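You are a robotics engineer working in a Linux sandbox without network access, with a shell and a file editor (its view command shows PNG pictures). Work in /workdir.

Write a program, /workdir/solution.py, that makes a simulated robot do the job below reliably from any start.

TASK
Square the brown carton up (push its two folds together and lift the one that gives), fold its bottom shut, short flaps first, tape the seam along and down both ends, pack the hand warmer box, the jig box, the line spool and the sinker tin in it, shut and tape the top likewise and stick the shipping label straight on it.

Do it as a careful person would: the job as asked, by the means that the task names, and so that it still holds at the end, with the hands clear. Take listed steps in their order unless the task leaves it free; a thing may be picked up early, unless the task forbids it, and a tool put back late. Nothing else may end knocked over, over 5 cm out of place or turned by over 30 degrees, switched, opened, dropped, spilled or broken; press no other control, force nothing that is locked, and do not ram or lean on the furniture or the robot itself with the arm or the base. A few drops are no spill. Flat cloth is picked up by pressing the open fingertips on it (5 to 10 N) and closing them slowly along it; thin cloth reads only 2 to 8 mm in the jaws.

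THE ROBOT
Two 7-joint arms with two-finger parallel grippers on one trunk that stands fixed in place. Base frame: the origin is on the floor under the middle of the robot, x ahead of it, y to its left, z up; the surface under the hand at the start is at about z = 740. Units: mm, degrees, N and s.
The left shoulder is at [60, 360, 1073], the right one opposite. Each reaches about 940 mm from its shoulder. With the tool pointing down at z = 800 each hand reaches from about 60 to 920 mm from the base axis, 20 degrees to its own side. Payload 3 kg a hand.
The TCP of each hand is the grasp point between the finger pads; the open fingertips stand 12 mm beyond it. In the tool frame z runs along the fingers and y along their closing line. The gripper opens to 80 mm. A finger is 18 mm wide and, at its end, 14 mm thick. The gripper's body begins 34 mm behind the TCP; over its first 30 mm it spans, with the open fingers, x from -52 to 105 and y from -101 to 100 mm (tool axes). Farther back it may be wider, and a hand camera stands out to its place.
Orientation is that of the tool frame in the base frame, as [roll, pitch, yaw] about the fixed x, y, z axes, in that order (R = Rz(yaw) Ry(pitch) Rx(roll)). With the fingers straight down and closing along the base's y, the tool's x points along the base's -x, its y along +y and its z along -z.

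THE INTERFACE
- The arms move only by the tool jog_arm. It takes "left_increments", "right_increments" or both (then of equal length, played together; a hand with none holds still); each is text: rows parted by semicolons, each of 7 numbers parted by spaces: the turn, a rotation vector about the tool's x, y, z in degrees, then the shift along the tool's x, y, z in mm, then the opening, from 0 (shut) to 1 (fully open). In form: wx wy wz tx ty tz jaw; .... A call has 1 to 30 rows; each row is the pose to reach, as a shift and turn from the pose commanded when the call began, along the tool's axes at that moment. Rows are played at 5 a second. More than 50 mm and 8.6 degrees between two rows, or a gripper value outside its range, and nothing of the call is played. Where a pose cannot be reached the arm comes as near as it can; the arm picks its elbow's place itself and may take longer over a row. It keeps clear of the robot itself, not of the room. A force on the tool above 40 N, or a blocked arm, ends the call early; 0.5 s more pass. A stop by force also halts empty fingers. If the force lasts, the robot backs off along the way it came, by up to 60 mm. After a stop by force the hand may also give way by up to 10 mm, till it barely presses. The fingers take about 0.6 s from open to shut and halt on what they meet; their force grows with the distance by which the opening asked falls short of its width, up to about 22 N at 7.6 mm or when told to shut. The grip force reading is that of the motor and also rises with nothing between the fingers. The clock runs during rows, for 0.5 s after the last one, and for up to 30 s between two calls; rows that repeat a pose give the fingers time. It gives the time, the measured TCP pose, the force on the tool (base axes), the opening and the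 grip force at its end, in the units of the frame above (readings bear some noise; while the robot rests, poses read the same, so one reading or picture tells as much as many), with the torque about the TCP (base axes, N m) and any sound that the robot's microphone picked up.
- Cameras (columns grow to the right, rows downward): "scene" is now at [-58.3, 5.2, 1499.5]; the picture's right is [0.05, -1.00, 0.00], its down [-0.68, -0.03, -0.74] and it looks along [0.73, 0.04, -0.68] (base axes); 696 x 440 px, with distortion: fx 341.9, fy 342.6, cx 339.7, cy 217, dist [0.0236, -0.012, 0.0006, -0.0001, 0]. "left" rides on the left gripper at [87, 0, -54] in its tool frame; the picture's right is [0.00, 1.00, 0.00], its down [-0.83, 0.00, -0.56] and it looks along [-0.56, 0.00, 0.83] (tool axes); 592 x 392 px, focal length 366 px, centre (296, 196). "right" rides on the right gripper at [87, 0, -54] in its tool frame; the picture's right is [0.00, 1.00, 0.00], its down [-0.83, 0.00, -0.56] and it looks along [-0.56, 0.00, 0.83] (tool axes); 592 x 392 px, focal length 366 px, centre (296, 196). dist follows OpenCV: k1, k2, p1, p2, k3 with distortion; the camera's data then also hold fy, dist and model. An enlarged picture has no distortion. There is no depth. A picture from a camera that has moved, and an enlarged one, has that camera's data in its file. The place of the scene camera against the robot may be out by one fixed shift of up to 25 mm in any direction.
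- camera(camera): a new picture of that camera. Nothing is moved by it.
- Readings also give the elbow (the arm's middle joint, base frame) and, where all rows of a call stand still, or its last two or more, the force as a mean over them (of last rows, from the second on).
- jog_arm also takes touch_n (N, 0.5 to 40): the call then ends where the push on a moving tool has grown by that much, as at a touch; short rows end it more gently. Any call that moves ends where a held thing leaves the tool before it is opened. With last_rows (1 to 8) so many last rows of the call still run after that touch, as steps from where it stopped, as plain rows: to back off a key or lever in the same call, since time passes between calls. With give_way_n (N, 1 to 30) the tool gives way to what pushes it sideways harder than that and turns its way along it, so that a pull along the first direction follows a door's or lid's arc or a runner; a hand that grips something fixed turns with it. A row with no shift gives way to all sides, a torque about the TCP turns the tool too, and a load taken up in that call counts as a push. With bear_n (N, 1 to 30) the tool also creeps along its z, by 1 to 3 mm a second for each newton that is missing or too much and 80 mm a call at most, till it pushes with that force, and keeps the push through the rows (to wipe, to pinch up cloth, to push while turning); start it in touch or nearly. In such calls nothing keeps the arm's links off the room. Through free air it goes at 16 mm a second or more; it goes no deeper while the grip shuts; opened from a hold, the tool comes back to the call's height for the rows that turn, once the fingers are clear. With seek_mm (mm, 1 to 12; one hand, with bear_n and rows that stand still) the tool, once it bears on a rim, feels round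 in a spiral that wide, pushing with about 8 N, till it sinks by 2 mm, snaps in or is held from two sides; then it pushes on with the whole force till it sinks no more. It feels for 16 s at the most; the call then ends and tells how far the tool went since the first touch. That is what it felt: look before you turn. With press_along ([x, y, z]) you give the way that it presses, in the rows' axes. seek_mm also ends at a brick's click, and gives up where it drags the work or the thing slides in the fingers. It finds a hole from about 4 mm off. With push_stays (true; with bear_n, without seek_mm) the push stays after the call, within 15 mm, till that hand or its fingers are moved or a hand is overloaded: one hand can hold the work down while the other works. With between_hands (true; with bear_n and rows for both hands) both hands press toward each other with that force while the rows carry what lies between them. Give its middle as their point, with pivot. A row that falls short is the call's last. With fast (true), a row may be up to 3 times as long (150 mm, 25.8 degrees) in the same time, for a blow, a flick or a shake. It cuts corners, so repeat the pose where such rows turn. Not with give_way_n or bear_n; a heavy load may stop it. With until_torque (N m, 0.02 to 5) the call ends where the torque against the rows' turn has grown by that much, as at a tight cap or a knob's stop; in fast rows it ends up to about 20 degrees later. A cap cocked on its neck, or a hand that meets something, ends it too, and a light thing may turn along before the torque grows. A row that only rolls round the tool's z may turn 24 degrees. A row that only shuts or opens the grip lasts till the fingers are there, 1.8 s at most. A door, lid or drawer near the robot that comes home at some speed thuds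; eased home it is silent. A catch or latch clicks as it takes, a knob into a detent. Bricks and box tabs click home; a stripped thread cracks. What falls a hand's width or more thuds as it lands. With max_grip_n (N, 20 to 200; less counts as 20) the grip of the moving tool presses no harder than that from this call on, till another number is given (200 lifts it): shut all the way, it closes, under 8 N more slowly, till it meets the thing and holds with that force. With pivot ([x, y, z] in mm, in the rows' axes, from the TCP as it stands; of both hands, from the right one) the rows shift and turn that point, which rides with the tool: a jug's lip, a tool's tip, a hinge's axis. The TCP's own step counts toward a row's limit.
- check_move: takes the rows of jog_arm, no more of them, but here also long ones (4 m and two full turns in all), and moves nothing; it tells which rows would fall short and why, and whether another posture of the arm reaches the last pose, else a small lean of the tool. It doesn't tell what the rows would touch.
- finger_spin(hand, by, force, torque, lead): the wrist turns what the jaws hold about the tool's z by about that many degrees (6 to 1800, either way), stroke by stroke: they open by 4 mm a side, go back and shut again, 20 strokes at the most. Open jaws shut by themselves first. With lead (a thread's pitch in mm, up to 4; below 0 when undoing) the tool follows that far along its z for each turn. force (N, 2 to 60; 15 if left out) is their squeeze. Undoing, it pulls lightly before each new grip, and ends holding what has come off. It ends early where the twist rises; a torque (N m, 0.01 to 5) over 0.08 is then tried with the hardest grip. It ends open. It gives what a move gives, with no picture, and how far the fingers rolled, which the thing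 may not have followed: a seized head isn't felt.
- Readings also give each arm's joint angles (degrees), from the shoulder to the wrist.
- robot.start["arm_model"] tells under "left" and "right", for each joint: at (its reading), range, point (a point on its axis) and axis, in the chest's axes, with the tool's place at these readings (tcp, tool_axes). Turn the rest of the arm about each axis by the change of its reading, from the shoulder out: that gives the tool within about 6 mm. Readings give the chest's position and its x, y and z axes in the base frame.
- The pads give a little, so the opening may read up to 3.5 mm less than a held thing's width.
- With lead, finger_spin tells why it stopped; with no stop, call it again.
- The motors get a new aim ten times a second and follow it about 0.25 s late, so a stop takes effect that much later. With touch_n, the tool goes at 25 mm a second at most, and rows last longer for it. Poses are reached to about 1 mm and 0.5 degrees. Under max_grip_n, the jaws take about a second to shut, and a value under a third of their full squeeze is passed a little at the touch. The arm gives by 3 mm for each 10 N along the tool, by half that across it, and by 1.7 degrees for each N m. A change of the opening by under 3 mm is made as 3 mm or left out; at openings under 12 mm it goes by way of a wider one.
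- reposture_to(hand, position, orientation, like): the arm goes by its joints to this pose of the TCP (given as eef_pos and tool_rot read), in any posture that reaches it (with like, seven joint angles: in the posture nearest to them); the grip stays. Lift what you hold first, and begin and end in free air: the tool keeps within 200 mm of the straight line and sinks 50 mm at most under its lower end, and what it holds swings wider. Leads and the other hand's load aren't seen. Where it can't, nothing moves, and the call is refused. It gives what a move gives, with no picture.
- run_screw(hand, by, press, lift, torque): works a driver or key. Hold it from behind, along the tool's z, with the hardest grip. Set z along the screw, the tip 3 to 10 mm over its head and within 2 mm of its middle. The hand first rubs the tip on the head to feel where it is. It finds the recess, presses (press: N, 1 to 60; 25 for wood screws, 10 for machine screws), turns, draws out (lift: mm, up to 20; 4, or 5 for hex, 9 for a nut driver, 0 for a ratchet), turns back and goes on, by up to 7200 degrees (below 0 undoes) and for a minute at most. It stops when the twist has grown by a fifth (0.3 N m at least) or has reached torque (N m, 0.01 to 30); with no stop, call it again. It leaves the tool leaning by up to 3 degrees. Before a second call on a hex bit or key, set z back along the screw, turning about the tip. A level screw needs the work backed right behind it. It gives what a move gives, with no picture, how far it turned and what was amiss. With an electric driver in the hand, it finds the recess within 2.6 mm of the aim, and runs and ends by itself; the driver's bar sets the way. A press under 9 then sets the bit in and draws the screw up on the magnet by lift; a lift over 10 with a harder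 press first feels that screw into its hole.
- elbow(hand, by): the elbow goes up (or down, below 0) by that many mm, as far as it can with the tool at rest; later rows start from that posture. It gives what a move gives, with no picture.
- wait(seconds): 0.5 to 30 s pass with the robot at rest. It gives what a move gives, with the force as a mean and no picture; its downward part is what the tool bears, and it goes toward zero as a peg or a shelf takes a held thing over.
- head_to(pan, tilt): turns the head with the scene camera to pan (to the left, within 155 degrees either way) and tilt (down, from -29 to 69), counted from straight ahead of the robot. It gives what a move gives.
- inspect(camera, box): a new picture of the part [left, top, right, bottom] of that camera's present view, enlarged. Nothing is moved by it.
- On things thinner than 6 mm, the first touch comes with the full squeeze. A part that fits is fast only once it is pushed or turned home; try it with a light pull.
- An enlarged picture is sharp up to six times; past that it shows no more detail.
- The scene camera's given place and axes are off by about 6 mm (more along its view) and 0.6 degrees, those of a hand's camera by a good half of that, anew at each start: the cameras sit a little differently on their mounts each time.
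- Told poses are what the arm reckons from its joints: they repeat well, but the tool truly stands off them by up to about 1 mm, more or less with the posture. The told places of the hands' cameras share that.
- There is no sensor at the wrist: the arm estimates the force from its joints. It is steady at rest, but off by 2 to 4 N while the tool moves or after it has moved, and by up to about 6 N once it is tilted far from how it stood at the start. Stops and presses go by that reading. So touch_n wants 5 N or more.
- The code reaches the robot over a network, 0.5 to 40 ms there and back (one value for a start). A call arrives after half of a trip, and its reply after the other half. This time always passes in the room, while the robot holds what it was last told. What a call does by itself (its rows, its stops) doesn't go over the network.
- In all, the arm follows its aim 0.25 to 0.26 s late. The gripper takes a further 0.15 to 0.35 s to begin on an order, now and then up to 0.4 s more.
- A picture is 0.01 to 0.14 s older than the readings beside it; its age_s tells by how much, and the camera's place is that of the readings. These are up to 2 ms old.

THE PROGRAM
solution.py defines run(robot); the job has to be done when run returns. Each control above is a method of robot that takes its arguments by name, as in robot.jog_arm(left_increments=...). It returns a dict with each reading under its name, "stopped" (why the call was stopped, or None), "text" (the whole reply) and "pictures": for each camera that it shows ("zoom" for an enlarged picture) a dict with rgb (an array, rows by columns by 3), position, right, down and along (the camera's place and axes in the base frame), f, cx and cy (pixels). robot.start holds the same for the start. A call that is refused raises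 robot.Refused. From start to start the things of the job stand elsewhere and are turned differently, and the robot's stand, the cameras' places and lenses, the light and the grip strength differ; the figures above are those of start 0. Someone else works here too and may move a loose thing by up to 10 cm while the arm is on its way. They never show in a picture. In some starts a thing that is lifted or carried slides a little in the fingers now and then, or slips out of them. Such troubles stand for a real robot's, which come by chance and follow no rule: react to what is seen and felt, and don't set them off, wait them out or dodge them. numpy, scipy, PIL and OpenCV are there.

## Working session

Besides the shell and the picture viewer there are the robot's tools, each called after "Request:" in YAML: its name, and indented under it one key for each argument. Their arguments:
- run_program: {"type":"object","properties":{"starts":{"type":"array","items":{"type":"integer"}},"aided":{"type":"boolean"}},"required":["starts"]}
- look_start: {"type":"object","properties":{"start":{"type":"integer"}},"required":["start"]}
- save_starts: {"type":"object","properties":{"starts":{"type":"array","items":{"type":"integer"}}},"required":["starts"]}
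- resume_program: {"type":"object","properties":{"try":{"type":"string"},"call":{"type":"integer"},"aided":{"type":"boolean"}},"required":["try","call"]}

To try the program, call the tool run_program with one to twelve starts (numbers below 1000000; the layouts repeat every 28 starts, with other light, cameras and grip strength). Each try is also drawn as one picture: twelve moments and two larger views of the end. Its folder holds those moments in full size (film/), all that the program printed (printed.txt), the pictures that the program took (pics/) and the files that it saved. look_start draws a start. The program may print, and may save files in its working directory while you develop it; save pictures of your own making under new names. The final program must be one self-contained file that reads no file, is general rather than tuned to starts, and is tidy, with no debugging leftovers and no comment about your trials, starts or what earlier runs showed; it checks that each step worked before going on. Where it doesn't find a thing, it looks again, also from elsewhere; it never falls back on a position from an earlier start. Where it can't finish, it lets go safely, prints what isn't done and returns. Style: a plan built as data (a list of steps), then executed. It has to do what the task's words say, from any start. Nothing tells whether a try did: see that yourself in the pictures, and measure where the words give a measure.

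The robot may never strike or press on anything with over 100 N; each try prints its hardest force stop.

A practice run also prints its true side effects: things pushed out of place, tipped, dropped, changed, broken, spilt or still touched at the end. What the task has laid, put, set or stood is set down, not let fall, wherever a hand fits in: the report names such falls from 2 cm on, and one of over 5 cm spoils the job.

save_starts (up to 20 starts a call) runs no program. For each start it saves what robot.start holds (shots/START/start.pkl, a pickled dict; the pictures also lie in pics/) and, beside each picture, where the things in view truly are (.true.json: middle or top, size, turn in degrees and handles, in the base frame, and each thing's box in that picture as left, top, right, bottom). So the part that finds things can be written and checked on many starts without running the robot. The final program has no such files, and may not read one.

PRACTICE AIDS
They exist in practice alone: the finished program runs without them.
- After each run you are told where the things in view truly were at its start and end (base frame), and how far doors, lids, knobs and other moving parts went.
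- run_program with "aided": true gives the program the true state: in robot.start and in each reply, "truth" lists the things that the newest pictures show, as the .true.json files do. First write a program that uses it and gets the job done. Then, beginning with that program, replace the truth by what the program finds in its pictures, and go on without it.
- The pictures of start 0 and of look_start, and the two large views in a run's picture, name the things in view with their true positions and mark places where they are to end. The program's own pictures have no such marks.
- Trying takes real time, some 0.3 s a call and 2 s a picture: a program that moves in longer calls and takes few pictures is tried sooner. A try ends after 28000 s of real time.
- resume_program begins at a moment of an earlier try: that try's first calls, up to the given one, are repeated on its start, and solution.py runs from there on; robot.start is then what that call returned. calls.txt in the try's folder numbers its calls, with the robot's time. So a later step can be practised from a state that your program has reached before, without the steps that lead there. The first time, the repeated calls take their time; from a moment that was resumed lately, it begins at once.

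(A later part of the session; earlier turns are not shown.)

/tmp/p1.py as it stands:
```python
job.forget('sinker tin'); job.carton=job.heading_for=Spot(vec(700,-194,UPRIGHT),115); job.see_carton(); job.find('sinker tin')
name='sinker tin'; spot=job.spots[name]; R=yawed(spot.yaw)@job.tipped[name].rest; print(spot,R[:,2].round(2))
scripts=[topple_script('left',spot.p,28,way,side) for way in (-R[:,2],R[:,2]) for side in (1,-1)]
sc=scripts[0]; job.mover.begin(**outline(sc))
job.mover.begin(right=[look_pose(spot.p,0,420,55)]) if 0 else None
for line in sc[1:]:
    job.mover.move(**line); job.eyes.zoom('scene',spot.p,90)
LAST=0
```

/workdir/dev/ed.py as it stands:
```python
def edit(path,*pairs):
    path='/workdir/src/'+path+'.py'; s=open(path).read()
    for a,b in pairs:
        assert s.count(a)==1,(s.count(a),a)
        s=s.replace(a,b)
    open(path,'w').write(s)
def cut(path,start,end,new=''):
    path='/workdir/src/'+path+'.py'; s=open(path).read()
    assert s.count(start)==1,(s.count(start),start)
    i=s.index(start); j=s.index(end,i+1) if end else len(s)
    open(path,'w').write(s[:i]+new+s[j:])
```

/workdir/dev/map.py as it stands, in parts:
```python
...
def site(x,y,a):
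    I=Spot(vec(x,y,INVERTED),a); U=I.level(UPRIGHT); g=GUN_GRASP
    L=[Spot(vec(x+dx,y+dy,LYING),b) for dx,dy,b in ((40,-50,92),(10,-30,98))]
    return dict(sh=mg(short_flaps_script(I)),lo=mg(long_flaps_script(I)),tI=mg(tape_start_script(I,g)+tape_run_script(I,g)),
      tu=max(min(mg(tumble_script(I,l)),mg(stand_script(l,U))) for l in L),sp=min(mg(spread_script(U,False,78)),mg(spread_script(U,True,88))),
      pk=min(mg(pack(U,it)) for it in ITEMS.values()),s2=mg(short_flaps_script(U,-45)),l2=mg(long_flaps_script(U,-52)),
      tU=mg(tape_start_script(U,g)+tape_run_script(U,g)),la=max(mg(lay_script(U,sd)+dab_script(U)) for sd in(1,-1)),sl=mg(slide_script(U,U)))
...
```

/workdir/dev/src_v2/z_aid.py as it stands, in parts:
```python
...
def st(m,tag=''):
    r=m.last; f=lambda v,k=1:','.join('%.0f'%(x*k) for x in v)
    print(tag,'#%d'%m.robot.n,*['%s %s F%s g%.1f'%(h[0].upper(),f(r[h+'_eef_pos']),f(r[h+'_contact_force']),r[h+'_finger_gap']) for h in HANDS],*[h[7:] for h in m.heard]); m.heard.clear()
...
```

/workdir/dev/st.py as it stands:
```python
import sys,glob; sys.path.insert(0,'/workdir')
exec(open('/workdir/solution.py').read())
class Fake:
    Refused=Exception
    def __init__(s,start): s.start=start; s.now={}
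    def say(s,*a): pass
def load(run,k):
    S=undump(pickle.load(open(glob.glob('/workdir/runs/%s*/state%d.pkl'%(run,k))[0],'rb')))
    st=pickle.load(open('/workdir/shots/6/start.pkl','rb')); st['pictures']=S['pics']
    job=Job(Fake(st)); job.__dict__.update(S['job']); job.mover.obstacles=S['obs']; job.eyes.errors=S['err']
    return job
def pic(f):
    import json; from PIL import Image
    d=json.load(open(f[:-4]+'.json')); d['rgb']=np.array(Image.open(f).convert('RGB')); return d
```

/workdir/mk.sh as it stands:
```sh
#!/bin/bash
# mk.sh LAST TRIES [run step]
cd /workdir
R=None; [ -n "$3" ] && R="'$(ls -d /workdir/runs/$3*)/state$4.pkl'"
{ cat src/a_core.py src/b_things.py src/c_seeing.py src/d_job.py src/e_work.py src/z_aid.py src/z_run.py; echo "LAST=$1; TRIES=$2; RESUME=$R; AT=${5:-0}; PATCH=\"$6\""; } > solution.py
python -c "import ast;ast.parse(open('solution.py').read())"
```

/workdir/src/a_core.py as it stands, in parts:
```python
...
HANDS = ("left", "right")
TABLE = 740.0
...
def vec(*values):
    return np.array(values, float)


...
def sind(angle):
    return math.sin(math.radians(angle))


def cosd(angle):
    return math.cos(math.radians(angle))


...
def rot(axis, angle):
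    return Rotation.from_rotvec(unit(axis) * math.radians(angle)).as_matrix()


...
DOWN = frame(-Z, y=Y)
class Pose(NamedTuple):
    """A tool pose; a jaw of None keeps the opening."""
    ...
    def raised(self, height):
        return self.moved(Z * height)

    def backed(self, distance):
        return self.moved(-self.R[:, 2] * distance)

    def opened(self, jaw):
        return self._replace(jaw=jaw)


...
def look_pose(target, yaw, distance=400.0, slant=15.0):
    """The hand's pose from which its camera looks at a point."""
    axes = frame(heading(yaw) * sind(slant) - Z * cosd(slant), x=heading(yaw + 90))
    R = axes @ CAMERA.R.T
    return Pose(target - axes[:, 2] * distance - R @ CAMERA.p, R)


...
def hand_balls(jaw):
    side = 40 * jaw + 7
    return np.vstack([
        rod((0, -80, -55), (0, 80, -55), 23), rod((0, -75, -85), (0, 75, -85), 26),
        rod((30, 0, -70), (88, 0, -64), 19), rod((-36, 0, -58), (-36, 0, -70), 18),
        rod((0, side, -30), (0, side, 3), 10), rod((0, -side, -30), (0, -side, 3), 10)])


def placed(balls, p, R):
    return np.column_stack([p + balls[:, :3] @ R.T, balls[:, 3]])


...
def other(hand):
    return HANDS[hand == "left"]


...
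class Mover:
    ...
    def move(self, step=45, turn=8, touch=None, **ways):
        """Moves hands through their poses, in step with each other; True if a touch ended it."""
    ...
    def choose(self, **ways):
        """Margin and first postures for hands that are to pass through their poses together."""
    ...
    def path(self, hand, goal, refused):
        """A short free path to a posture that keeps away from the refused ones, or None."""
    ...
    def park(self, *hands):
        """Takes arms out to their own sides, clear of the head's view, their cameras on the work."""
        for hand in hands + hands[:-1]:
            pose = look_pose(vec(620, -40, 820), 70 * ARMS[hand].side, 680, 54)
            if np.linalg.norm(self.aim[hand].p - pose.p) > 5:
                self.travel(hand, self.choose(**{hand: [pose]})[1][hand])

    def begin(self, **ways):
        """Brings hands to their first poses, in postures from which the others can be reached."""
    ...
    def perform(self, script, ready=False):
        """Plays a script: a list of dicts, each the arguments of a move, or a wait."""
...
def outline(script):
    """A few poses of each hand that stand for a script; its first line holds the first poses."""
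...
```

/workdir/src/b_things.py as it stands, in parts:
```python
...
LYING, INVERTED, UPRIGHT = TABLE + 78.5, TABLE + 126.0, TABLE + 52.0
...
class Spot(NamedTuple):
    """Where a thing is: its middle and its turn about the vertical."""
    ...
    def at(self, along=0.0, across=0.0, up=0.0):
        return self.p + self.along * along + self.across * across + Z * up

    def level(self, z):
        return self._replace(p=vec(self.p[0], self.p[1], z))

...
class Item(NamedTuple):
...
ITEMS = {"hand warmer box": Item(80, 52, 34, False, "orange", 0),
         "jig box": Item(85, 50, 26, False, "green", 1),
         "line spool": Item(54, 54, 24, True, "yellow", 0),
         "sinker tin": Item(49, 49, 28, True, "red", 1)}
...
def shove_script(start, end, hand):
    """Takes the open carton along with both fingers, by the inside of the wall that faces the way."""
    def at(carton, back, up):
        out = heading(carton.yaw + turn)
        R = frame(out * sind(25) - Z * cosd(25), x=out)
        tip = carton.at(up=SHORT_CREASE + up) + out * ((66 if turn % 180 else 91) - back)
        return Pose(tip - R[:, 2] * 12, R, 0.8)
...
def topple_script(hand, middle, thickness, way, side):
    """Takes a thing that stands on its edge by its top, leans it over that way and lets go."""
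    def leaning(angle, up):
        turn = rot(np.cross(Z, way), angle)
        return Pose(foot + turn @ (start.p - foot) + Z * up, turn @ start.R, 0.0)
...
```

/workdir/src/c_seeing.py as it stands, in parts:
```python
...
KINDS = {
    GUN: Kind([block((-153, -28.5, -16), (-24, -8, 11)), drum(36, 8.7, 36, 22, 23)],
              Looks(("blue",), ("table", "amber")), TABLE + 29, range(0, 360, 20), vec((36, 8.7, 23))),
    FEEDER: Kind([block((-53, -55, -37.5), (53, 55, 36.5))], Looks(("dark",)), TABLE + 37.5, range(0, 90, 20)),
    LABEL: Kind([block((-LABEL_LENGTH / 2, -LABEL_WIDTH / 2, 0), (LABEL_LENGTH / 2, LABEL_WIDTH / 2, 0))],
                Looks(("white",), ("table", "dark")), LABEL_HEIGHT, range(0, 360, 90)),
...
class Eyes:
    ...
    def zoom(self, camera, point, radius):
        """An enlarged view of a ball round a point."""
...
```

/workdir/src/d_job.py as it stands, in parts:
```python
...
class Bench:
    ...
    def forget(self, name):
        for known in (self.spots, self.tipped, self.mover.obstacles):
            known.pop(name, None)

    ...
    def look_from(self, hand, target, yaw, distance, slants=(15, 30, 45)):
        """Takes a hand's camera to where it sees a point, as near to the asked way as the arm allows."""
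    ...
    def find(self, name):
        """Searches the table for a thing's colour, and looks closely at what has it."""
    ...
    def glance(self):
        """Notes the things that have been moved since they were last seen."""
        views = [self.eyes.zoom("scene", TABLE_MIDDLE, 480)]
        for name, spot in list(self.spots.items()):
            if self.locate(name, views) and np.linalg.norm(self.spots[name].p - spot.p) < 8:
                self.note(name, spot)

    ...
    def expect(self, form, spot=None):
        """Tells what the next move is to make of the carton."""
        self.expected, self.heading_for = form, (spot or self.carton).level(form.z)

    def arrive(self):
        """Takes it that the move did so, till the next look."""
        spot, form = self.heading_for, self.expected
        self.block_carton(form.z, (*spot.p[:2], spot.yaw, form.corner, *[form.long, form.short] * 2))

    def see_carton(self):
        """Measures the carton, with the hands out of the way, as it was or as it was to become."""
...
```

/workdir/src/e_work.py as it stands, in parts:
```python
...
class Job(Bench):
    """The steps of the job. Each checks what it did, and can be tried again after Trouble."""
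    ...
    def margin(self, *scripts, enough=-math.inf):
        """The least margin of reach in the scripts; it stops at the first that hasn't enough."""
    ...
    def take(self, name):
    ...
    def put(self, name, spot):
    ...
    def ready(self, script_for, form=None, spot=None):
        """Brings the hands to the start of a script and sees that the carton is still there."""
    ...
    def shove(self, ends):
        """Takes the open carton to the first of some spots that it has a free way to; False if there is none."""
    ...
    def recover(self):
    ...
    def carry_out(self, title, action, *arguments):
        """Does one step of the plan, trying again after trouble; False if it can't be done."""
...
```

View /workdir/pics/m.png

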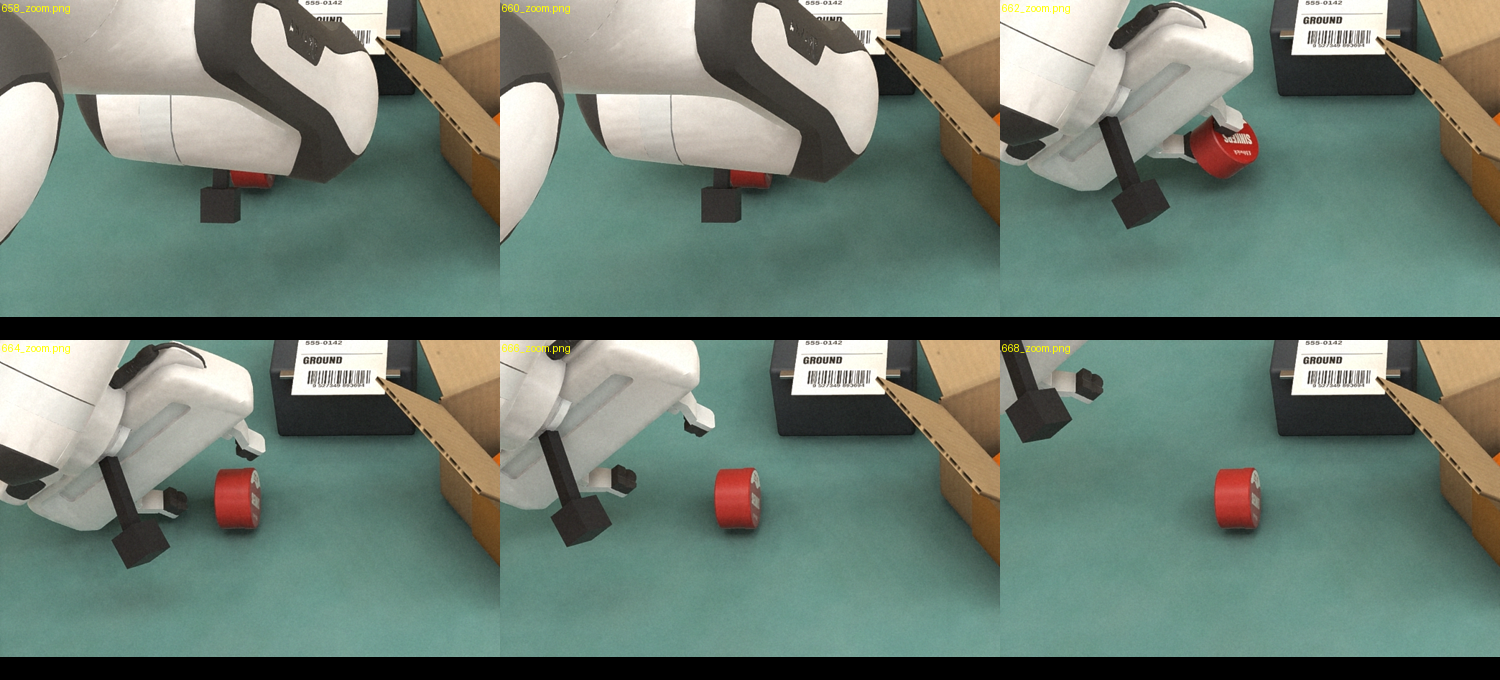

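```bash
cd /workdir && grep -n "def rests" -A22 src/c_seeing.py && python - <<'E'
import sys; sys.path.insert(0,'dev')
from ed import edit
edit('b_things',('''    end = leaning(42, 3)
    balls = placed(hand_balls(1.0), end.p, end.R)
    end = end.raised(max(0, TABLE + 8 - (balls[:, 2] - balls[:, 3]).min()))
''','''    end, jaw = leaning(42, 2), min(1.0, (thickness + 24) / 80)
    balls = placed(hand_balls(jaw), end.p, end.R)
    end = end.raised(max(0, TABLE + 4 - (balls[:, 2] - balls[:, 3]).min()))
'''),('''            {hand: [end.opened(1.0)] * 4}, {hand: [end.opened(1.0).backed(50)], "step": 8},
            {hand: [end.opened(1.0).backed(60).raised(90)]}]''','''            {hand: [end.opened(jaw)] * 4}, {hand: [end.opened(jaw).backed(50)], "step": 8},
            {hand: [end.opened(jaw).backed(60).raised(90)]}]'''),
('''"""Takes a thing that stands on its edge by its top, leans it over that way and lets go."""''','''"""Takes a thing that stands on its edge by its top, leans it over that way and lets go with its foot down."""'''))
edit('e_work',('''        view = self.look_from("left", self.carton.p, self.carton.yaw - 90, 330, (12, 20))
''','''        hand = HANDS[int(self.carton.p[1] < -170)]
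        view = self.look_from(hand, self.carton.p, self.carton.yaw - 90, 330, (12, 20))
'''))
E
./mk.sh 0 8 097_start123 14 587 "exec(open('/tmp/p1.py').read(),globals(),locals())"; python - <<'E'
exec(open('/workdir/dev/st.py').read())
for th,h in ((28,49),(24,54),(34,52),(26,50),(34,80),(50,110)):
    s=topple_script('left',vec(700,0,TABLE+h/2),th,Y,1); e=s[3]['left'][-1]; st=s[1]['left'][0]
    foot=vec(700,th/2,TABLE); t=rot(np.cross(Z,Y),42); print(th,h,(e.p-(foot+t@(st.p-foot))).round(1))
j=load('097_start123',14)
import itertools
for x,y in itertools.product((560,640,720,780),(-120,-170,-171,-230)):
    c=Spot(vec(x,y,UPRIGHT),115); h=HANDS[int(y<-170)]
    print(x,y,round(max(-99,max(j.mover.choose(**{h:[look_pose(c.p,c.yaw-90+t,330,s)]})[0] for t in (0,25,-25,50,-50,80,-80) for s in (12,20)))),end='; ')
E
```

```text
256:def rests(name):
257-    """The ways in which a thing can come to rest after a fall, the usual one first."""
258-    kind = KINDS[name]
259-    if name == GUN:
260-        roll = drum(37, 7.5, 55, -24, 24)
261-        kind = kind._replace(solids=[kind.solids[0], roll[roll[:, 1] > 10]], looks=Looks(("blue", "amber", "orange")),
262-                             patches=vec((37, 20, 0), (0, 0, 0), (-94, -18, 0)))
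263-        return [kind, kind.tipped(rot(X, 90) @ rot(Z, 6.6), 46), kind.tipped(rot(X, -90) @ rot(Z, 21), 63),
264-                kind.tipped(rot(Y, -3) @ rot(X, 180), 28)]
265-    if name not in ITEMS:
266-        return [kind]
267-    item = ITEMS[name]
268-    return [kind, kind.tipped(rot(X, 90), item.width / 2), kind.tipped(rot(Y, 90), item.length / 2)][:3 - item.round]
269-
270-
271-def fit_rigid(views, kind, spots):
272-    def model(values):
273-        return set_at(kind.solids, vec(values[0], values[1], kind.z), yawed(values[2]))
274-    return fit(views, kind.looks, model, [(*spot.p[:2], spot.yaw) for spot in spots], (5, 5, 4), 1.0, (0, 0, 0.2))
275-
276-
277-def fit_kind(views, kind, spots, least=0.08):
278-    """The place of a rigid thing, searched from the given ones; None if too little of it shows there."""
28 49 [0. 0. 2.]
24 54 [0. 0. 2.]
34 52 [0. 0. 2.]
26 50 [0. 0. 2.]
34 80 [0. 0. 2.]
50 110 [0. 0. 2.]
560 -120 44; 560 -170 32; 560 -171 48; 560 -230 47; 640 -120 25; 640 -170 18; 640 -171 48; 640 -230 48; 720 -120 6; 720 -170 -99; 720 -171 47; 720 -230 48; 780 -120 -99; 780 -170 -99; 780 -171 22; 780 -230 29; 
```

Request:
resume_program:
  try: "098_start123"
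  call: 587

```text
start 123: the program ran to its end; ended at 950 s after 27 calls; force stops 0; side effects: hand warmer box was let fall 2 cm into its place; jig box was let fall 2 cm into its place; picture: runs/100_start123/film.png
truly, at the start (base frame, mm): brown carton middle [700.0, -275.0, 742.0], turned -90.0 degrees; hand warmer box middle [611.0, 72.0, 757.0], turned 1.0 degrees; brown carton inside top [655.0, -275.0, 818.0], turned -90.0 degrees; jig box middle [726.0, -76.0, 753.0], turned 175.0 degrees; line spool middle [584.0, -88.0, 752.0], turned 121.0 degrees; sinker tin middle [700.0, 13.0, 754.0], turned -162.0 degrees; shipping label middle [831.0, 5.0, 815.0], turned -95.0 degrees; brown carton left bottom flap middle [615.0, -250.0, 748.0], turned to 0.0 degrees (shut 90.0, open 0.0); brown carton front bottom flap middle [611.0, -275.0, 742.0], turned to 0.0 degrees (shut 90.0, open 0.0); brown carton back bottom flap middle [611.0, -425.0, 751.0], turned to 0.0 degrees (shut 90.0, open 0.0); brown carton left wall middle [700.0, -250.0, 748.0], turned to 2.0 degrees (shut 90.0, open 0.0); brown carton back wall middle [700.0, -425.0, 751.0], turned to 178.0 degrees (shut 90.0, open 0.0)
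truly, at the end (base frame, mm): brown carton middle [767.0, -161.0, 792.0], turned -65.0 degrees; hand warmer box middle [693.0, -140.0, 764.0], turned -136.0 degrees; jig box middle [715.0, -257.0, 760.0], turned -136.0 degrees; line spool middle [655.0, -206.0, 758.0], turned 175.0 degrees; sinker tin middle [716.0, 115.0, 754.0], turned 126.0 degrees; shipping label middle [831.0, 5.0, 815.0], turned -95.0 degrees; brown carton left top flap middle [643.0, -78.0, 866.0], turned to -46.3 degrees (shut 90.0, open 0.0); label feeder middle [856.0, 2.0, 777.0], turned -95.0 degrees; brown carton left wall middle [655.0, -103.0, 792.0], turned to 88.9 degrees (shut 90.0, open 0.0); brown carton front top flap middle [793.0, -149.0, 868.0], turned to -50.0 degrees (shut 90.0, open 0.0); brown carton left bottom flap middle [671.0, -137.0, 745.0], turned to 89.8 degrees (shut 90.0, open 0.0); brown carton front bottom flap middle [732.0, -177.0, 742.0], turned to 90.1 degrees (shut 90.0, open 0.0); brown carton back wall middle [629.0, -228.0, 792.0], turned to 91.1 degrees (shut 90.0, open 0.0); brown carton back top flap middle [602.0, -241.0, 867.0], turned to -51.0 degrees (shut 90.0, open 0.0); brown carton right bottom flap middle [724.0, -253.0, 745.0], turned to 89.8 degrees (shut 90.0, open 0.0)
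truly, parts that move: brown carton left bottom flap turns from 90 (shut) to 0 (open) degrees: 0 at the start, 0 to 89.8 on the way, 89.8 at the end; brown carton front bottom flap turns from 90 (shut) to 0 (open) degrees: 0 at the start, 0 to 90.1 on the way, 90.1 at the end; brown carton back bottom flap turns from 90 (shut) to 0 (open) degrees: 0 at the start, 0 to 0 on the way, 0 at the end; brown carton left wall turns from 90 (shut) to 0 (open) degrees: 2 at the start, 2 to 88.9 on the way, 88.9 at the end; brown carton back wall turns from 90 (shut) to 0 (open) degrees: 178 at the start, 91.1 to 178 on the way, 91.1 at the end; brown carton back top flap turns from 90 (shut) to 0 (open) degrees: -51 at the start, -51 to -51 on the way, -51 at the end; brown carton left top flap turns from 90 (shut) to 0 (open) degrees: -46.3 at the start, -46.3 to -46.3 on the way, -46.3 at the end; brown carton front top flap turns from 90 (shut) to 0 (open) degrees: -50 at the start, -50 to -50 on the way, -50 at the end
rests 3533/0.77/0.08 4612/0.93/0.00 Spot(p=array([711.07398244,  84.36831946, 764.5       ]), yaw=np.float64(-6.939075680373662)) [-0.12 -0.99  0.  ]
```

```bash
cd /workdir && python - <<'E'
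import sys; sys.path.insert(0,'dev')
from ed import edit
edit('b_things',('''    balls = placed(hand_balls(jaw), end.p, end.R)
    end = end.raised(max(0, TABLE + 4 - (balls[:, 2] - balls[:, 3]).min()))
''',''))
edit('e_work',('''        hand = HANDS[int(self.carton.p[1] < -170)]
        view = self.look_from(hand, self.carton.p, self.carton.yaw - 90, 330, (12, 20))
''','''        outlook = self.carton.p, self.carton.yaw - 90, 330, (12, 20)
        try:
            view = self.look_from("left", *outlook)
        except NoWay:
            view = self.look_from("right", *outlook)
'''))
E
cat > /tmp/p2.py <<'E'
def quarter(job,c,yaw,ext,h,w):
    # c centre; closing line at yaw+90; ext horizontal extent, h height, w gripped width
    m=job.mover
    best=None
    for yy in (yaw,yaw+180):
        def P(pitch,z,off):
            R=rot(Z,yy)@rot(Y,pitch)@DOWN
            return Pose(vec(c[0],c[1],z)-R[:,2]*off,R,0.0)
        s=55 if (rot(Z,yy)@rot(Y,55)@DOWN)[2,0]>0 else -55
        off=max(8,h/2*cosd(55)+ext/2*sind(55)-24)
        a=P(s,TABLE+h/2,off); b=P(s-90*np.sign(s),TABLE+ext/2+1,off)
        sc=[dict(left=[a.opened(1).backed(60).raised(80)]),dict(left=[a.opened(1).backed(50),a.opened(1)],step=10),dict(left=[a]*5),dict(left=[a.raised(60),b.raised(60),b.raised(10)],step=15),dict(left=[b],step=3),dict(left=[b.opened(min(1,(w+14)/80))]*4+[b.opened(1)]*3),dict(left=[b.opened(1).backed(60),b.opened(1).backed(60).raised(90)],step=10)]
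        g=job.margin(sc)
        if best is None or g>best[0]: best=(g,sc)
    m.perform(best[1])
def test(job,name,twice):
    it=ITEMS[name]
    for _ in range(3):
        try:
            job.take(name); job.put(name,Spot(vec(600,215,KINDS[name].z),10)); break
        except Trouble as t: print('T',t); job.recover()
    sp=job.spots[name]; job.forget(name)
    quarter(job,sp.p,sp.yaw if not it.round else 10,it.length,it.height,it.width)
    job.find(name); print(name,'z',job.spots[name].p[2],name in job.tipped)
    if twice:
        sp=job.spots[name]; job.forget(name)
        quarter(job,sp.p,sp.yaw+90,it.width,it.length,it.height)
        job.find(name); print(name,'z',job.spots[name].p[2],name in job.tipped)
    job.carry_out('take',lambda j:j.take(name))
    job.carry_out('put',lambda j:(j.take(name),j.put(name,home[name])))
    print('done',name,job.mover.robot.n)
home=dict(job.spots)
globals().update(quarter=quarter,home=home)
for name,twice in (('hand warmer box',0),('hand warmer box',1),('jig box',0),('jig box',1),('line spool',0),('sinker tin',0)):
    try: test(job,name,twice)
    except Trouble as t: print('TT',t); job.recover()
E
./mk.sh 0 8 097_start123 2 0 "exec(open('/tmp/p2.py').read(),globals(),locals())"
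```

```text
(no output)
```

Request:
resume_program:
  try: "097_start123"
  call: 32

```text
start 123: the program ran to its end; ended at 881 s after 559 calls; force stops 0; side effects: none; picture: runs/101_start123/film.png
truly, at the start (base frame, mm): brown carton middle [700.0, -275.0, 742.0], turned -90.0 degrees; hand warmer box middle [611.0, 72.0, 757.0], turned 1.0 degrees; brown carton inside top [655.0, -275.0, 818.0], turned -90.0 degrees; jig box middle [726.0, -76.0, 753.0], turned 175.0 degrees; line spool middle [584.0, -88.0, 752.0], turned 121.0 degrees; sinker tin middle [700.0, 13.0, 754.0], turned -162.0 degrees; shipping label middle [831.0, 5.0, 815.0], turned -95.0 degrees; brown carton left bottom flap middle [615.0, -250.0, 748.0], turned to 0.0 degrees (shut 90.0, open 0.0); brown carton front bottom flap middle [611.0, -275.0, 742.0], turned to 0.0 degrees (shut 90.0, open 0.0); brown carton back bottom flap middle [611.0, -425.0, 751.0], turned to 0.0 degrees (shut 90.0, open 0.0); brown carton left wall middle [700.0, -250.0, 748.0], turned to 2.0 degrees (shut 90.0, open 0.0); brown carton back wall middle [700.0, -425.0, 751.0], turned to 178.0 degrees (shut 90.0, open 0.0)
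truly, at the end (base frame, mm): 
truly, parts that move: brown carton left bottom flap turns from 90 (shut) to 0 (open) degrees: 0 at the start, 0 to 0 on the way, 0 at the end; brown carton front bottom flap turns from 90 (shut) to 0 (open) degrees: 0 at the start, 0 to 0 on the way, 0 at the end; brown carton back bottom flap turns from 90 (shut) to 0 (open) degrees: 0 at the start, 0 to 0 on the way, 0 at the end; brown carton left wall turns from 90 (shut) to 0 (open) degrees: 2 at the start, 2 to 2 on the way, 2 at the end; brown carton back wall turns from 90 (shut) to 0 (open) degrees: 178 at the start, 178 to 178 on the way, 178 at the end; brown carton left top flap turns from 90 (shut) to 0 (open) degrees: 0 at the start, 0 to 0 on the way, 0 at the end; brown carton front top flap turns from 90 (shut) to 0 (open) degrees: 0 at the start, 0 to 0 on the way, 0 at the end; brown carton back top flap turns from 90 (shut) to 0 (open) degrees: 0 at the start, 0 to 0 on the way, 0 at the end
rests 5830/0.69/0.23 6389/0.72/0.15 10032/0.95/0.00 hand warmer box z 780.0 True
topple [   9.   17.   19. -107.]
rests 13249/0.98/0.00 10473/0.93/0.03 7868/0.84/0.12 done hand warmer box 111
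rests 3067/0.51/0.24 4207/0.57/0.16 7600/0.74/0.00 hand warmer box z 780.0 True
rests 3608/0.37/0.06 5170/0.43/0.00 1157/0.28/0.10 hand warmer box z 766.0 True
topple [10. 15. 28.  2.]
rests 9401/0.68/0.00 8324/0.72/0.02 4394/0.56/0.12 done hand warmer box 206
rests 3194/0.61/0.34 4195/0.70/0.26 8499/0.96/0.00 jig box z 782.5 True
topple [  11.   17.   17. -106.]
rests 12199/0.97/0.00 8319/0.91/0.08 5537/0.78/0.21 take: stopped in row 1 (left hand): the held thing left the tool; the commanded pose is now the measured one
   at #276
rests 12178/0.97/0.00 8301/0.91/0.08 5578/0.78/0.20 done jig box 312
rests 609/0.45/0.36 2196/0.52/0.25 6094/0.73/0.00 jig box z 782.5 True
rests 5219/0.64/0.18 8045/0.82/0.00 3065/0.62/0.19 jig box z 765.0 True
topple [12. 15. 30.  3.]
rests 7050/0.54/0.00 4581/0.55/0.09 1338/0.40/0.23 done jig box 411
rests 2371/0.53/0.10 3532/0.59/0.00 line spool z 767.0 True
topple [ 9. 14. 26.  0.]
rests 6945/0.90/0.00 5039/0.93/0.01 done line spool 487
rests 4506/0.87/0.07 5230/1.00/0.00 sinker tin z 764.5 True
topple [ 9. 14. 29.  3.]
rests 6472/1.00/0.00 5163/0.97/0.01 put: stopped in row 4 (left hand): the held thing left the tool; the commanded pose is now the measured one
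   at #558
rests 6375/1.00/0.00 4957/0.96/0.01 done sinker tin 591
```

```bash
cd /workdir && ./mk.sh 99 8 097_start123 14 549 "job.forget('sinker tin')"
```

```text
(no output)
```

Request:
resume_program:
  try: "096_start123"
  call: 549

```text
start 123: the program ran to its end; ended at 1372 s after 287 calls; force stops 0; side effects: hand warmer box was let fall 2 cm into its place; jig box was let fall 2 cm into its place; sinker tin was let fall 3 cm into its place; picture: runs/102_start123/film.png
truly, at the start (base frame, mm): brown carton middle [700.0, -275.0, 742.0], turned -90.0 degrees; hand warmer box middle [611.0, 72.0, 757.0], turned 1.0 degrees; brown carton inside top [655.0, -275.0, 818.0], turned -90.0 degrees; jig box middle [726.0, -76.0, 753.0], turned 175.0 degrees; line spool middle [584.0, -88.0, 752.0], turned 121.0 degrees; sinker tin middle [700.0, 13.0, 754.0], turned -162.0 degrees; shipping label middle [831.0, 5.0, 815.0], turned -95.0 degrees; brown carton left bottom flap middle [615.0, -250.0, 748.0], turned to 0.0 degrees (shut 90.0, open 0.0); brown carton front bottom flap middle [611.0, -275.0, 742.0], turned to 0.0 degrees (shut 90.0, open 0.0); brown carton back bottom flap middle [611.0, -425.0, 751.0], turned to 0.0 degrees (shut 90.0, open 0.0); brown carton left wall middle [700.0, -250.0, 748.0], turned to 2.0 degrees (shut 90.0, open 0.0); brown carton back wall middle [700.0, -425.0, 751.0], turned to 178.0 degrees (shut 90.0, open 0.0)
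truly, at the end (base frame, mm): brown carton middle [716.0, -135.0, 792.0], turned -70.0 degrees; shipping label middle [671.0, -149.0, 845.0], turned -161.0 degrees
truly, parts that move: brown carton left bottom flap turns from 90 (shut) to 0 (open) degrees: 0 at the start, 0 to 89.8 on the way, 89.7 at the end; brown carton front bottom flap turns from 90 (shut) to 0 (open) degrees: 0 at the start, 0 to 90.1 on the way, 90 at the end; brown carton back bottom flap turns from 90 (shut) to 0 (open) degrees: 0 at the start, 0 to 90 on the way, 90 at the end; brown carton left wall turns from 90 (shut) to 0 (open) degrees: 2 at the start, 2 to 89.7 on the way, 89.7 at the end; brown carton back wall turns from 90 (shut) to 0 (open) degrees: 178 at the start, 90.3 to 178 on the way, 90.3 at the end; brown carton left top flap turns from 90 (shut) to 0 (open) degrees: -46.4 at the start, -46.4 to 138.1 on the way, 89.9 at the end; brown carton front top flap turns from 90 (shut) to 0 (open) degrees: -50 at the start, -55.5 to 90.3 on the way, 90.2 at the end; brown carton back top flap turns from 90 (shut) to 0 (open) degrees: -51 at the start, -54 to 90.3 on the way, 90 at the end
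rests 1543/0.30/0.01 1687/0.33/0.00 shove 46 (array([635., -58.]), array([ 708., -212.]), 'right')
topple [  27.    2. -337.  -27.]
rests 4856/0.77/0.00 3893/0.77/0.01 shove 43 (array([ 699., -193.]), array([624., -64.]), 'right')
14@549; 15@657; 16@675; drift 0 1.5 -1.4 -0.1 -0.3 -0.5 -0.3 0.0 -6.6 -0.2 cccoff -1/47 0/47 17@689 snap; label [10.5 -1.3 -0.1  5.9] 0.72 0.01 stuck (array([-0.3,  2.7]), np.float64(-0.1)) 18@765; 19@835;
```

```bash
cd /workdir && grep "#   C" runs/102_start123/log.txt | head -6; cat > /tmp/p3.py <<'E'
def plant(job,name,al,ac,away):
    c=job.carton; site=Spot(c.p,c.yaw)
    job.take(name)
    print('away',job.shove([c._replace(p=c.at(*away))]),job.carton.p[:2].round(),end=' ')
    job.put(name,Spot(site.at(al,ac),site.yaw).level(KINDS[name].z))
    e=job.carton; hand=max(HANDS,key=lambda h:job.margin(shove_script(e,site,h)))
    sc=shove_script(e,site,hand); job.mover.begin(**outline(sc)); job.expect(job.form,site)
    for line in sc[1:]:
        job.mover.move(**line); job.eyes.zoom('scene',site.p,230); job.eyes.zoom(other(hand),site.p,230)
    job.arrive(); job.see_carton(); job.glance(); print('back',site.p[:2].round(),job.carton.p[:2].round(),'n',job.mover.robot.n)
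    job.carry_out('pack',Job.pack,name)
    print('packed',name,job.carton.p[:2].round(),job.mover.robot.n)
for a in (('hand warmer box',0,-118,(0,0)),):
    pass
for a in (('hand warmer box',165,0,(-150,0)),('jig box',150,60,(-150,0)),('line spool',70,125,(-160,0)),('sinker tin',135,-30,(-140,0))):
    try: plant(job,*a)
    except Trouble as t: print('TT',t); job.recover()
E
./mk.sh 0 8 097_start123 11 0 "exec(open('/tmp/p3.py').read(),globals(),locals())"
```

```text
#   C 635 -58 115 89 -50 -46 -52 -47  
#   C 699 -193 114 89 -49 -47 -51 -46  
#   C 625 -63 119 89 -49 -46 -52 -47  
#   C 625 -63 119 90 -49 -46 -52 -47  
#   C 624 -63 119 90 -49 88 -52 88  
#   C 627 -61 124 90 54 88 56 88  
```

Request:
resume_program:
  try: "097_start123"
  call: 362

```text
start 123: the program ran to its end; ended at 1029 s after 267 calls; force stops 2, the hardest at 50 N; side effects: parcel sinkers on the floor; parcel sinkers was dropped, not set down; jig box was let fall 2 cm into its place; picture: runs/103_start123/film.png
truly, at the start (base frame, mm): brown carton middle [700.0, -275.0, 742.0], turned -90.0 degrees; hand warmer box middle [611.0, 72.0, 757.0], turned 1.0 degrees; brown carton inside top [655.0, -275.0, 818.0], turned -90.0 degrees; jig box middle [726.0, -76.0, 753.0], turned 175.0 degrees; line spool middle [584.0, -88.0, 752.0], turned 121.0 degrees; sinker tin middle [700.0, 13.0, 754.0], turned -162.0 degrees; shipping label middle [831.0, 5.0, 815.0], turned -95.0 degrees; brown carton left bottom flap middle [615.0, -250.0, 748.0], turned to 0.0 degrees (shut 90.0, open 0.0); brown carton front bottom flap middle [611.0, -275.0, 742.0], turned to 0.0 degrees (shut 90.0, open 0.0); brown carton back bottom flap middle [611.0, -425.0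, 751.0], turned to 0.0 degrees (shut 90.0, open 0.0); brown carton left wall middle [700.0, -250.0, 748.0], turned to 2.0 degrees (shut 90.0, open 0.0); brown carton back wall middle [700.0, -425.0, 751.0], turned to 178.0 degrees (shut 90.0, open 0.0)
truly, at the end (base frame, mm): brown carton middle [759.0, -149.0, 792.0], turned -61.0 degrees; hand warmer box middle [558.0, 95.0, 757.0], turned -70.0 degrees; brown carton inside top [692.0, -186.0, 748.0], turned -61.0 degrees; jig box middle [704.0, -240.0, 760.0], turned -132.0 degrees; line spool middle [760.0, 188.0, 752.0], turned 107.0 degrees; sinker tin middle [283.0, 886.0, 14.0], turned 77.0 degrees; shipping label middle [831.0, 5.0, 815.0], turned -95.0 degrees; brown carton back top flap middle [601.0, -241.0, 867.0], turned to -50.8 degrees (shut 90.0, open 0.0)
truly, parts that move: brown carton left bottom flap turns from 90 (shut) to 0 (open) degrees: 0 at the start, 0 to 142.7 on the way, 89.7 at the end; brown carton front bottom flap turns from 90 (shut) to 0 (open) degrees: 0 at the start, 0 to 90.3 on the way, 90 at the end; brown carton back bottom flap turns from 90 (shut) to 0 (open) degrees: 0 at the start, -3 to 90.3 on the way, 90 at the end; brown carton left wall turns from 90 (shut) to 0 (open) degrees: 2 at the start, 2 to 135.1 on the way, 88.6 at the end; brown carton back wall turns from 90 (shut) to 0 (open) degrees: 178 at the start, 45 to 178 on the way, 91.4 at the end; brown carton right wall turns from 90 (shut) to 0 (open) degrees: 2 at the start, 2 to 135.1 on the way, 88.6 at the end; brown carton right bottom flap turns from 90 (shut) to 0 (open) degrees: -0 at the start, -0 to 144.6 on the way, 89.7 at the end; brown carton right top flap turns from 90 (shut) to 0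 (open) degrees: -0 at the start, -80.5 to -0 on the way, -46.3 at the end
shove 47 (array([636., -53.]), array([ 700., -188.]), 'right')
away True [ 698. -176.] TT stopped in row 7 (right hand): the force on the tool passed its limit at 45 N 
shove 46 (array([647., -71.]), array([ 708., -208.]), 'right')
away True [ 708. -212.] back [647. -71.] [652. -80.] n 474
shove 45 (array([652., -80.]), array([ 703., -199.]), 'right')
draw [640.  92. 753.] 114 [640.  92. 766.] [-60. 104.   0.] 11 18 45
rests 8345/0.64/0.00 6912/0.69/0.04 2860/0.53/0.18 shove 43 (array([ 705., -203.]), array([623., -64.]), 'right')
packed jig box [624. -63.] 552
TT stopped in row 1 (left hand): the held thing left the tool; the commanded pose is now the measured one
rests 6522/0.86/0.00 4527/0.87/0.03 shove 47 (array([624., -63.]), array([ 693., -185.]), 'right')
away True [ 695. -187.] TT the sinker tin isn't where it was put
```

```bash
cd /workdir && grep -n "limit" runs/103_start123/log.txt | cut -c1-220; L=$(grep -n "limit" runs/103_start123/log.txt | head -1 | cut -d: -f1); sed -n "$((L-9)),$((L+3))p" runs/103_start123/log.txt | cut -c1-140; echo; grep -v " ins \| rep \| cam " runs/103_start123/log.txt | tail -32 | cut -c1-140
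```

```text
46:406 t697 jog r11 q16,36,14,103,21,44,78 | L 568,92,918 F-5,1,4 g76 R 609,-5,857 F0,-1,-5 g64 | stopped in row 7 (right hand): the force on the tool passed its limit at 45 N (the readings are from after the stop) (hand
47:407 t698 jog r9 q18,33,12,103,18,47,82 | L 571,86,934 F0,-0,2 g76 R 610,-15,878 F-3,-0,-2 g64 | stopped in row 4 (right hand): the force on the tool passed its limit at 50 N (the readings are from after the stop) (han
397 t680 rep r q3,0,-4,113,17,68,-8 d1 | L 565,97,903 F-0,0,2 g76 R 617,-320,1112 F-1,-0,-1 g64 | 
398 t682 rep r q5,14,4,105,20,63,33 d0 | L 565,97,903 F-1,0,0 g76 R 661,-222,1040 F-2,0,-2 g64 | 
399 t684 rep r q6,28,11,98,23,59,73 d0 | L 565,97,903 F-0,0,1 g76 R 677,-119,960 F-1,-0,-0 g64 | 
400 t690 jog r7 q7,40,11,98,25,46,68 | L 565,96,903 F-0,0,1 g76 R 678,-118,832 F1,-1,3 g64 | 
401 t0 ins {'camera': 'scene', 'box': [227, 148, 426, 301]} |  | 2.89 times; it has an f, cx and cy of its own
402 t0 ins {'camera': 'left', 'box': [0, 0, 592, 392]} |  | 1.00 times; it has an f, cx and cy of its own
403 t695 jog r24 q16,40,16,102,23,40,76 | L 565,98,904 F-4,6,6 g76 R 602,22,830 F6,-5,-0 g64 | 
404 t0 ins {'camera': 'scene', 'box': [227, 148, 426, 301]} |  | 2.89 times; it has an f, cx and cy of its own
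405 t0 ins {'camera': 'left', 'box': [0, 0, 592, 392]} |  | 1.00 times; it has an f, cx and cy of its own
406 t697 jog r11 q16,36,14,103,21,44,78 | L 568,92,918 F-5,1,4 g76 R 609,-5,857 F0,-1,-5 g64 | stopped in row 7 (right hand): the force on t
407 t698 jog r9 q18,33,12,103,18,47,82 | L 571,86,934 F0,-0,2 g76 R 610,-15,878 F-3,-0,-2 g64 | stopped in row 4 (right hand): the force on 
# REFUSED reposture_to it found no way there; nothing moved [-12.  -5.  20. 128.  -1.  56. -55.]
408 t700 rep l q-4,8,21,121,8,30,-38 d0 | L 663,174,1035 F-0,-0,0 g76 R 609,-12,878 F-1,-0,-0 g64 | 

542 t916 jog l4 q41,50,-4,89,54,33,44 | L 635,-107,796 F1,-1,1 g62 R 466,-463,1198 F-2,-1,-4 g64 | 
543 t917 jog l5 q43,44,-7,91,53,36,47 | L 634,-106,846 F1,0,1 g62 R 466,-463,1198 F-1,-1,-4 g64 | 
544 t918 jog l2 q44,36,-10,93,48,41,53 | L 634,-106,925 F1,-1,1 g62 R 466,-463,1198 F-1,1,-2 g64 | 
# fit 169891 0.93 0.000
#   C 624 -63 120 89 -50 -37 -52 -47  
553 t929 jog l4 q23,-36,-28,133,3,72,-71 | L 466,382,1199 F1,-1,1 g78 R 466,-463,1198 F-1,0,0 g64 | 
557 t935 jog l4 q16,51,-2,82,2,48,13 | L 761,181,804 F-1,0,-0 g78 R 466,-463,1198 F-0,2,-0 g64 | 
559 t938 jog l1 q16,55,-2,80,2,45,13 | L 760,181,764 F-0,1,1 g78 R 466,-463,1198 F-1,0,-0 g64 | 
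560 t939 jog l4 q16,55,-2,80,2,45,13 | L 760,181,764 F-0,1,1 g52 R 466,-463,1198 F-1,0,-0 g64 | 
561 t940 jog l4 q16,52,-2,82,2,47,13 | L 760,181,794 F1,-0,1 g44 R 466,-463,1198 F-1,1,-0 g64 | 
562 t941 jog l4 q16,51,-2,82,2,47,13 | L 760,181,797 F-1,-0,1 g42 R 466,-463,1198 F-1,1,-0 g64 | stopped in row 1 (left hand): the held thin
563 t943 jog l4 q16,51,-2,82,2,47,13 | L 760,181,797 F-1,-1,1 g40 R 466,-463,1198 F-1,1,-0 g64 | 
# fit 170116 0.93 0.000
#   C 624 -63 120 89 -50 -37 -52 -46  
586 t971 jog l4 q-9,31,26,86,-19,74,-29 | L 719,248,1011 F-1,0,0 g73 R 466,-463,1198 F-0,-1,-2 g64 | 
590 t975 jog l4 q-11,39,22,107,-23,38,25 | L 685,248,808 F-1,1,1 g73 R 466,-463,1198 F-1,-0,1 g64 | 
592 t977 jog l1 q-9,44,20,105,-25,35,26 | L 685,249,768 F-1,-2,2 g73 R 466,-463,1198 F-1,-0,1 g64 | 
593 t979 jog l4 q-9,44,20,105,-25,35,26 | L 685,249,768 F-1,-2,2 g48 R 466,-463,1198 F-1,-0,1 g64 | 
594 t981 jog l4 q-10,40,21,106,-23,37,25 | L 685,249,798 F0,1,-1 g48 R 466,-463,1198 F-0,-0,0 g64 | 
595 t982 jog l4 q-15,30,27,108,-18,47,22 | L 685,249,897 F-0,0,-0 g48 R 466,-463,1198 F-2,-1,-3 g64 | 
600 t991 jog r7 q4,40,26,103,-55,53,-56 | L 685,249,898 F-1,-1,-1 g48 R 654,-116,831 F0,-1,2 g64 | 
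601 t997 jog r24 q-7,42,23,98,-56,48,-69 | L 685,250,898 F-1,-1,-0 g48 R 735,-260,831 F-2,1,2 g64 | 
602 t999 jog r11 q-9,29,28,100,-46,57,-77 | L 685,249,898 F-1,-1,-0 g48 R 723,-238,960 F-0,0,-2 g64 | 
# fit 137866 0.75 0.000
#   C 695 -187 119 89 -50 -39 -52 -47  
616 t1018 jog l4 q14,31,19,121,-20,30,78 | L 532,39,802 F-2,-0,10 g48 R 466,-463,1198 F-0,-2,-1 g64 | 
617 t1019 jog l1 q14,32,19,121,-20,30,78 | L 532,39,800 F0,-0,-0 g48 R 466,-463,1198 F-2,-1,-2 g64 | stopped in row 1 (left hand): the force
618 t1020 jog l4 q14,32,19,121,-20,30,78 | L 532,39,800 F0,-1,2 g73 R 466,-463,1198 F-1,-1,-2 g64 | heard: thud, thud
619 t1022 jog l3 q13,26,21,122,-17,34,76 | L 532,39,841 F-0,-0,1 g73 R 466,-463,1198 F-2,-0,-2 g64 | 
620 t1022 jog l2 q10,16,25,122,-10,44,71 | L 531,40,930 F1,0,-0 g73 R 466,-463,1198 F-1,-0,-2 g64 | 
# fit 172411 0.94 0.000
#   C 695 -188 119 89 -49 -39 -51 -46  
```

```bash
cd /workdir && python - <<'E'
import glob,re
from PIL import Image,ImageDraw
d='runs/103_start123'
calls=[(int(l.split()[0]),l.split()[3:6]) for l in open(d+'/log.txt') if re.match(r'\d+ t\d+ (ins|cam)',l)]
fs=sorted(glob.glob(d+'/pics/*.png'),key=lambda f:int(f.split('/')[-1].split('_')[0]))
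m={c[0]:f for c,f in zip(calls[::-1],fs[::-1])}
sel=[c for c in m if 455<c<470][::-1][:6]
print(sel)
W=Image.new('RGB',(1500,2*340))
for n,c in enumerate(sel):
    i=Image.open(m[c]).convert('RGB'); i.thumbnail((500,340)); ImageDraw.Draw(i).text((2,2),str(c),fill='yellow'); W.paste(i,(500*(n%3),340*(n//3)))
W.save('pics/m.png')
E
```

```text
[457, 458, 460, 461, 463, 464]
```

View /workdir/pics/m.png

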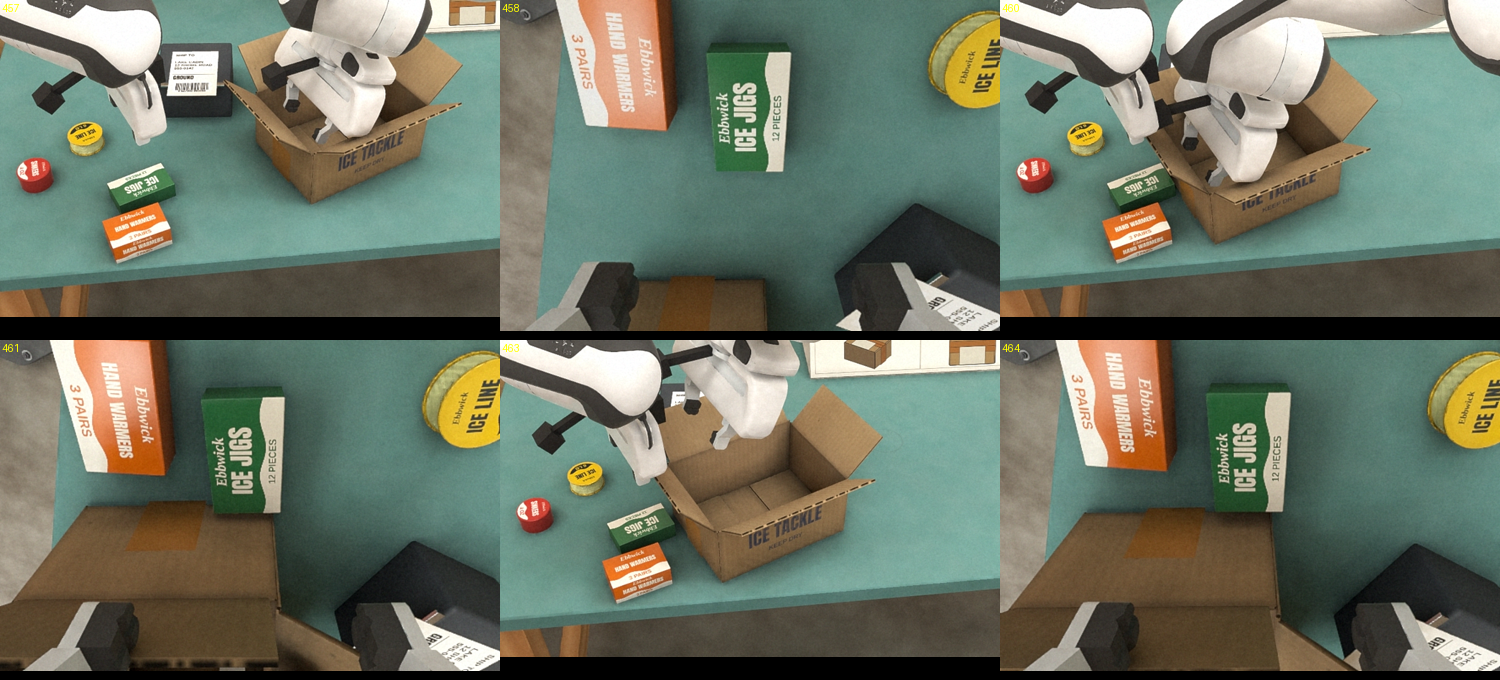

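```bash
cd /workdir && grep -n "def begin" -A34 src/a_core.py && python - <<'E'
import sys; sys.path.insert(0,'dev')
from ed import edit
edit('e_work',('''        self.mover.perform(self.ready(lambda carton: shove_script(carton, *option), spot=option[0]), True)
''','''        end, hand = option
        self.mover.park(other(hand))
        self.mover.perform(self.ready(lambda carton: shove_script(carton, end, hand), spot=end), True)
'''))
E
cat > /tmp/p3.py <<'E'
def plant(job,name,al,ac,away):
    c=job.carton; site=job.site.level(UPRIGHT)
    job.take(name)
    print('away',job.shove([site._replace(p=site.at(*away))]),job.carton.p[:2].round(),end=' ')
    job.put(name,Spot(site.at(al,ac),site.yaw+(90 if abs(al)>abs(ac) else 0)).level(KINDS[name].z))
    e=job.carton; hand=max(HANDS,key=lambda h:job.margin(shove_script(e,site,h)))
    job.mover.park(other(hand)); job.expect(job.form,site); job.mover.perform(shove_script(e,site,hand))
    job.arrive(); job.see_carton(); job.glance(); print('back',site.p[:2].round(),job.carton.p[:2].round(),'n',job.mover.robot.n)
    job.carry_out('pack',Job.pack,name)
    print('packed',name,job.carton.p[:2].round(),job.mover.robot.n)
for a in (('hand warmer box',142,0,(-150,0)),('jig box',60,115,(-160,0)),('line spool',140,90,(-160,0)),('sinker tin',140,-40,(-140,0))):
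    try: plant(job,*a)
    except Trouble as t: print('TT',t); job.recover(); job.carry_out('pack',Job.pack,a[0])
E
./mk.sh 99 8 097_start123 11 0 "exec(open('/tmp/p3.py').read(),globals(),locals())"
```

```text
589:    def begin(self, **ways):
590-        """Brings hands to their first poses, in postures from which the others can be reached."""
591-        margin, postures = self.choose(**ways)
592-        if margin < -8:
593-            raise NoWay("the poses are out of reach")
594-        self.grip(**{hand: poses[0].jaw for hand, poses in ways.items() if poses[0].jaw is not None})
595-        for hand, goal in postures.items():
596-            if not self.travel(hand, goal):
597-                self.park(other(hand))
598-                if not self.travel(hand, goal):
599-                    raise NoWay("there is no free way for the %s hand" % hand)
600-        for hand, poses in ways.items():
601-            if np.linalg.norm(self.aim[hand].p - poses[0].p) > 1:
602-                if not self.travel(hand, postures[hand]):
603-                    raise NoWay("there is no free way for the %s hand" % hand)
604-
605-    def perform(self, script, ready=False):
606-        """Plays a script: a list of dicts, each the arguments of a move, or a wait."""
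607-        if not ready:
608-            self.begin(**outline(script))
609-            script = script[1:]
610-        for line in script:
611-            if "wait" in line:
612-                self.wait(line["wait"])
613-            elif self.move(**line):
614-                raise Trouble("a hand ran into something")
615-
616-
617-def outline(script):
618-    """A few poses of each hand that stand for a script; its first line holds the first poses."""
619-    ways = {hand: list(poses) for hand, poses in script[0].items()}
620-    for line in script[1:]:
621-        count = max(len(line.get(hand, ())) for hand in HANDS)
622-        for k in sorted({round(k) for k in np.linspace(0, count - 1, 2 + count // 4)} if count else ()):
623-            for hand, way in ways.items():
```

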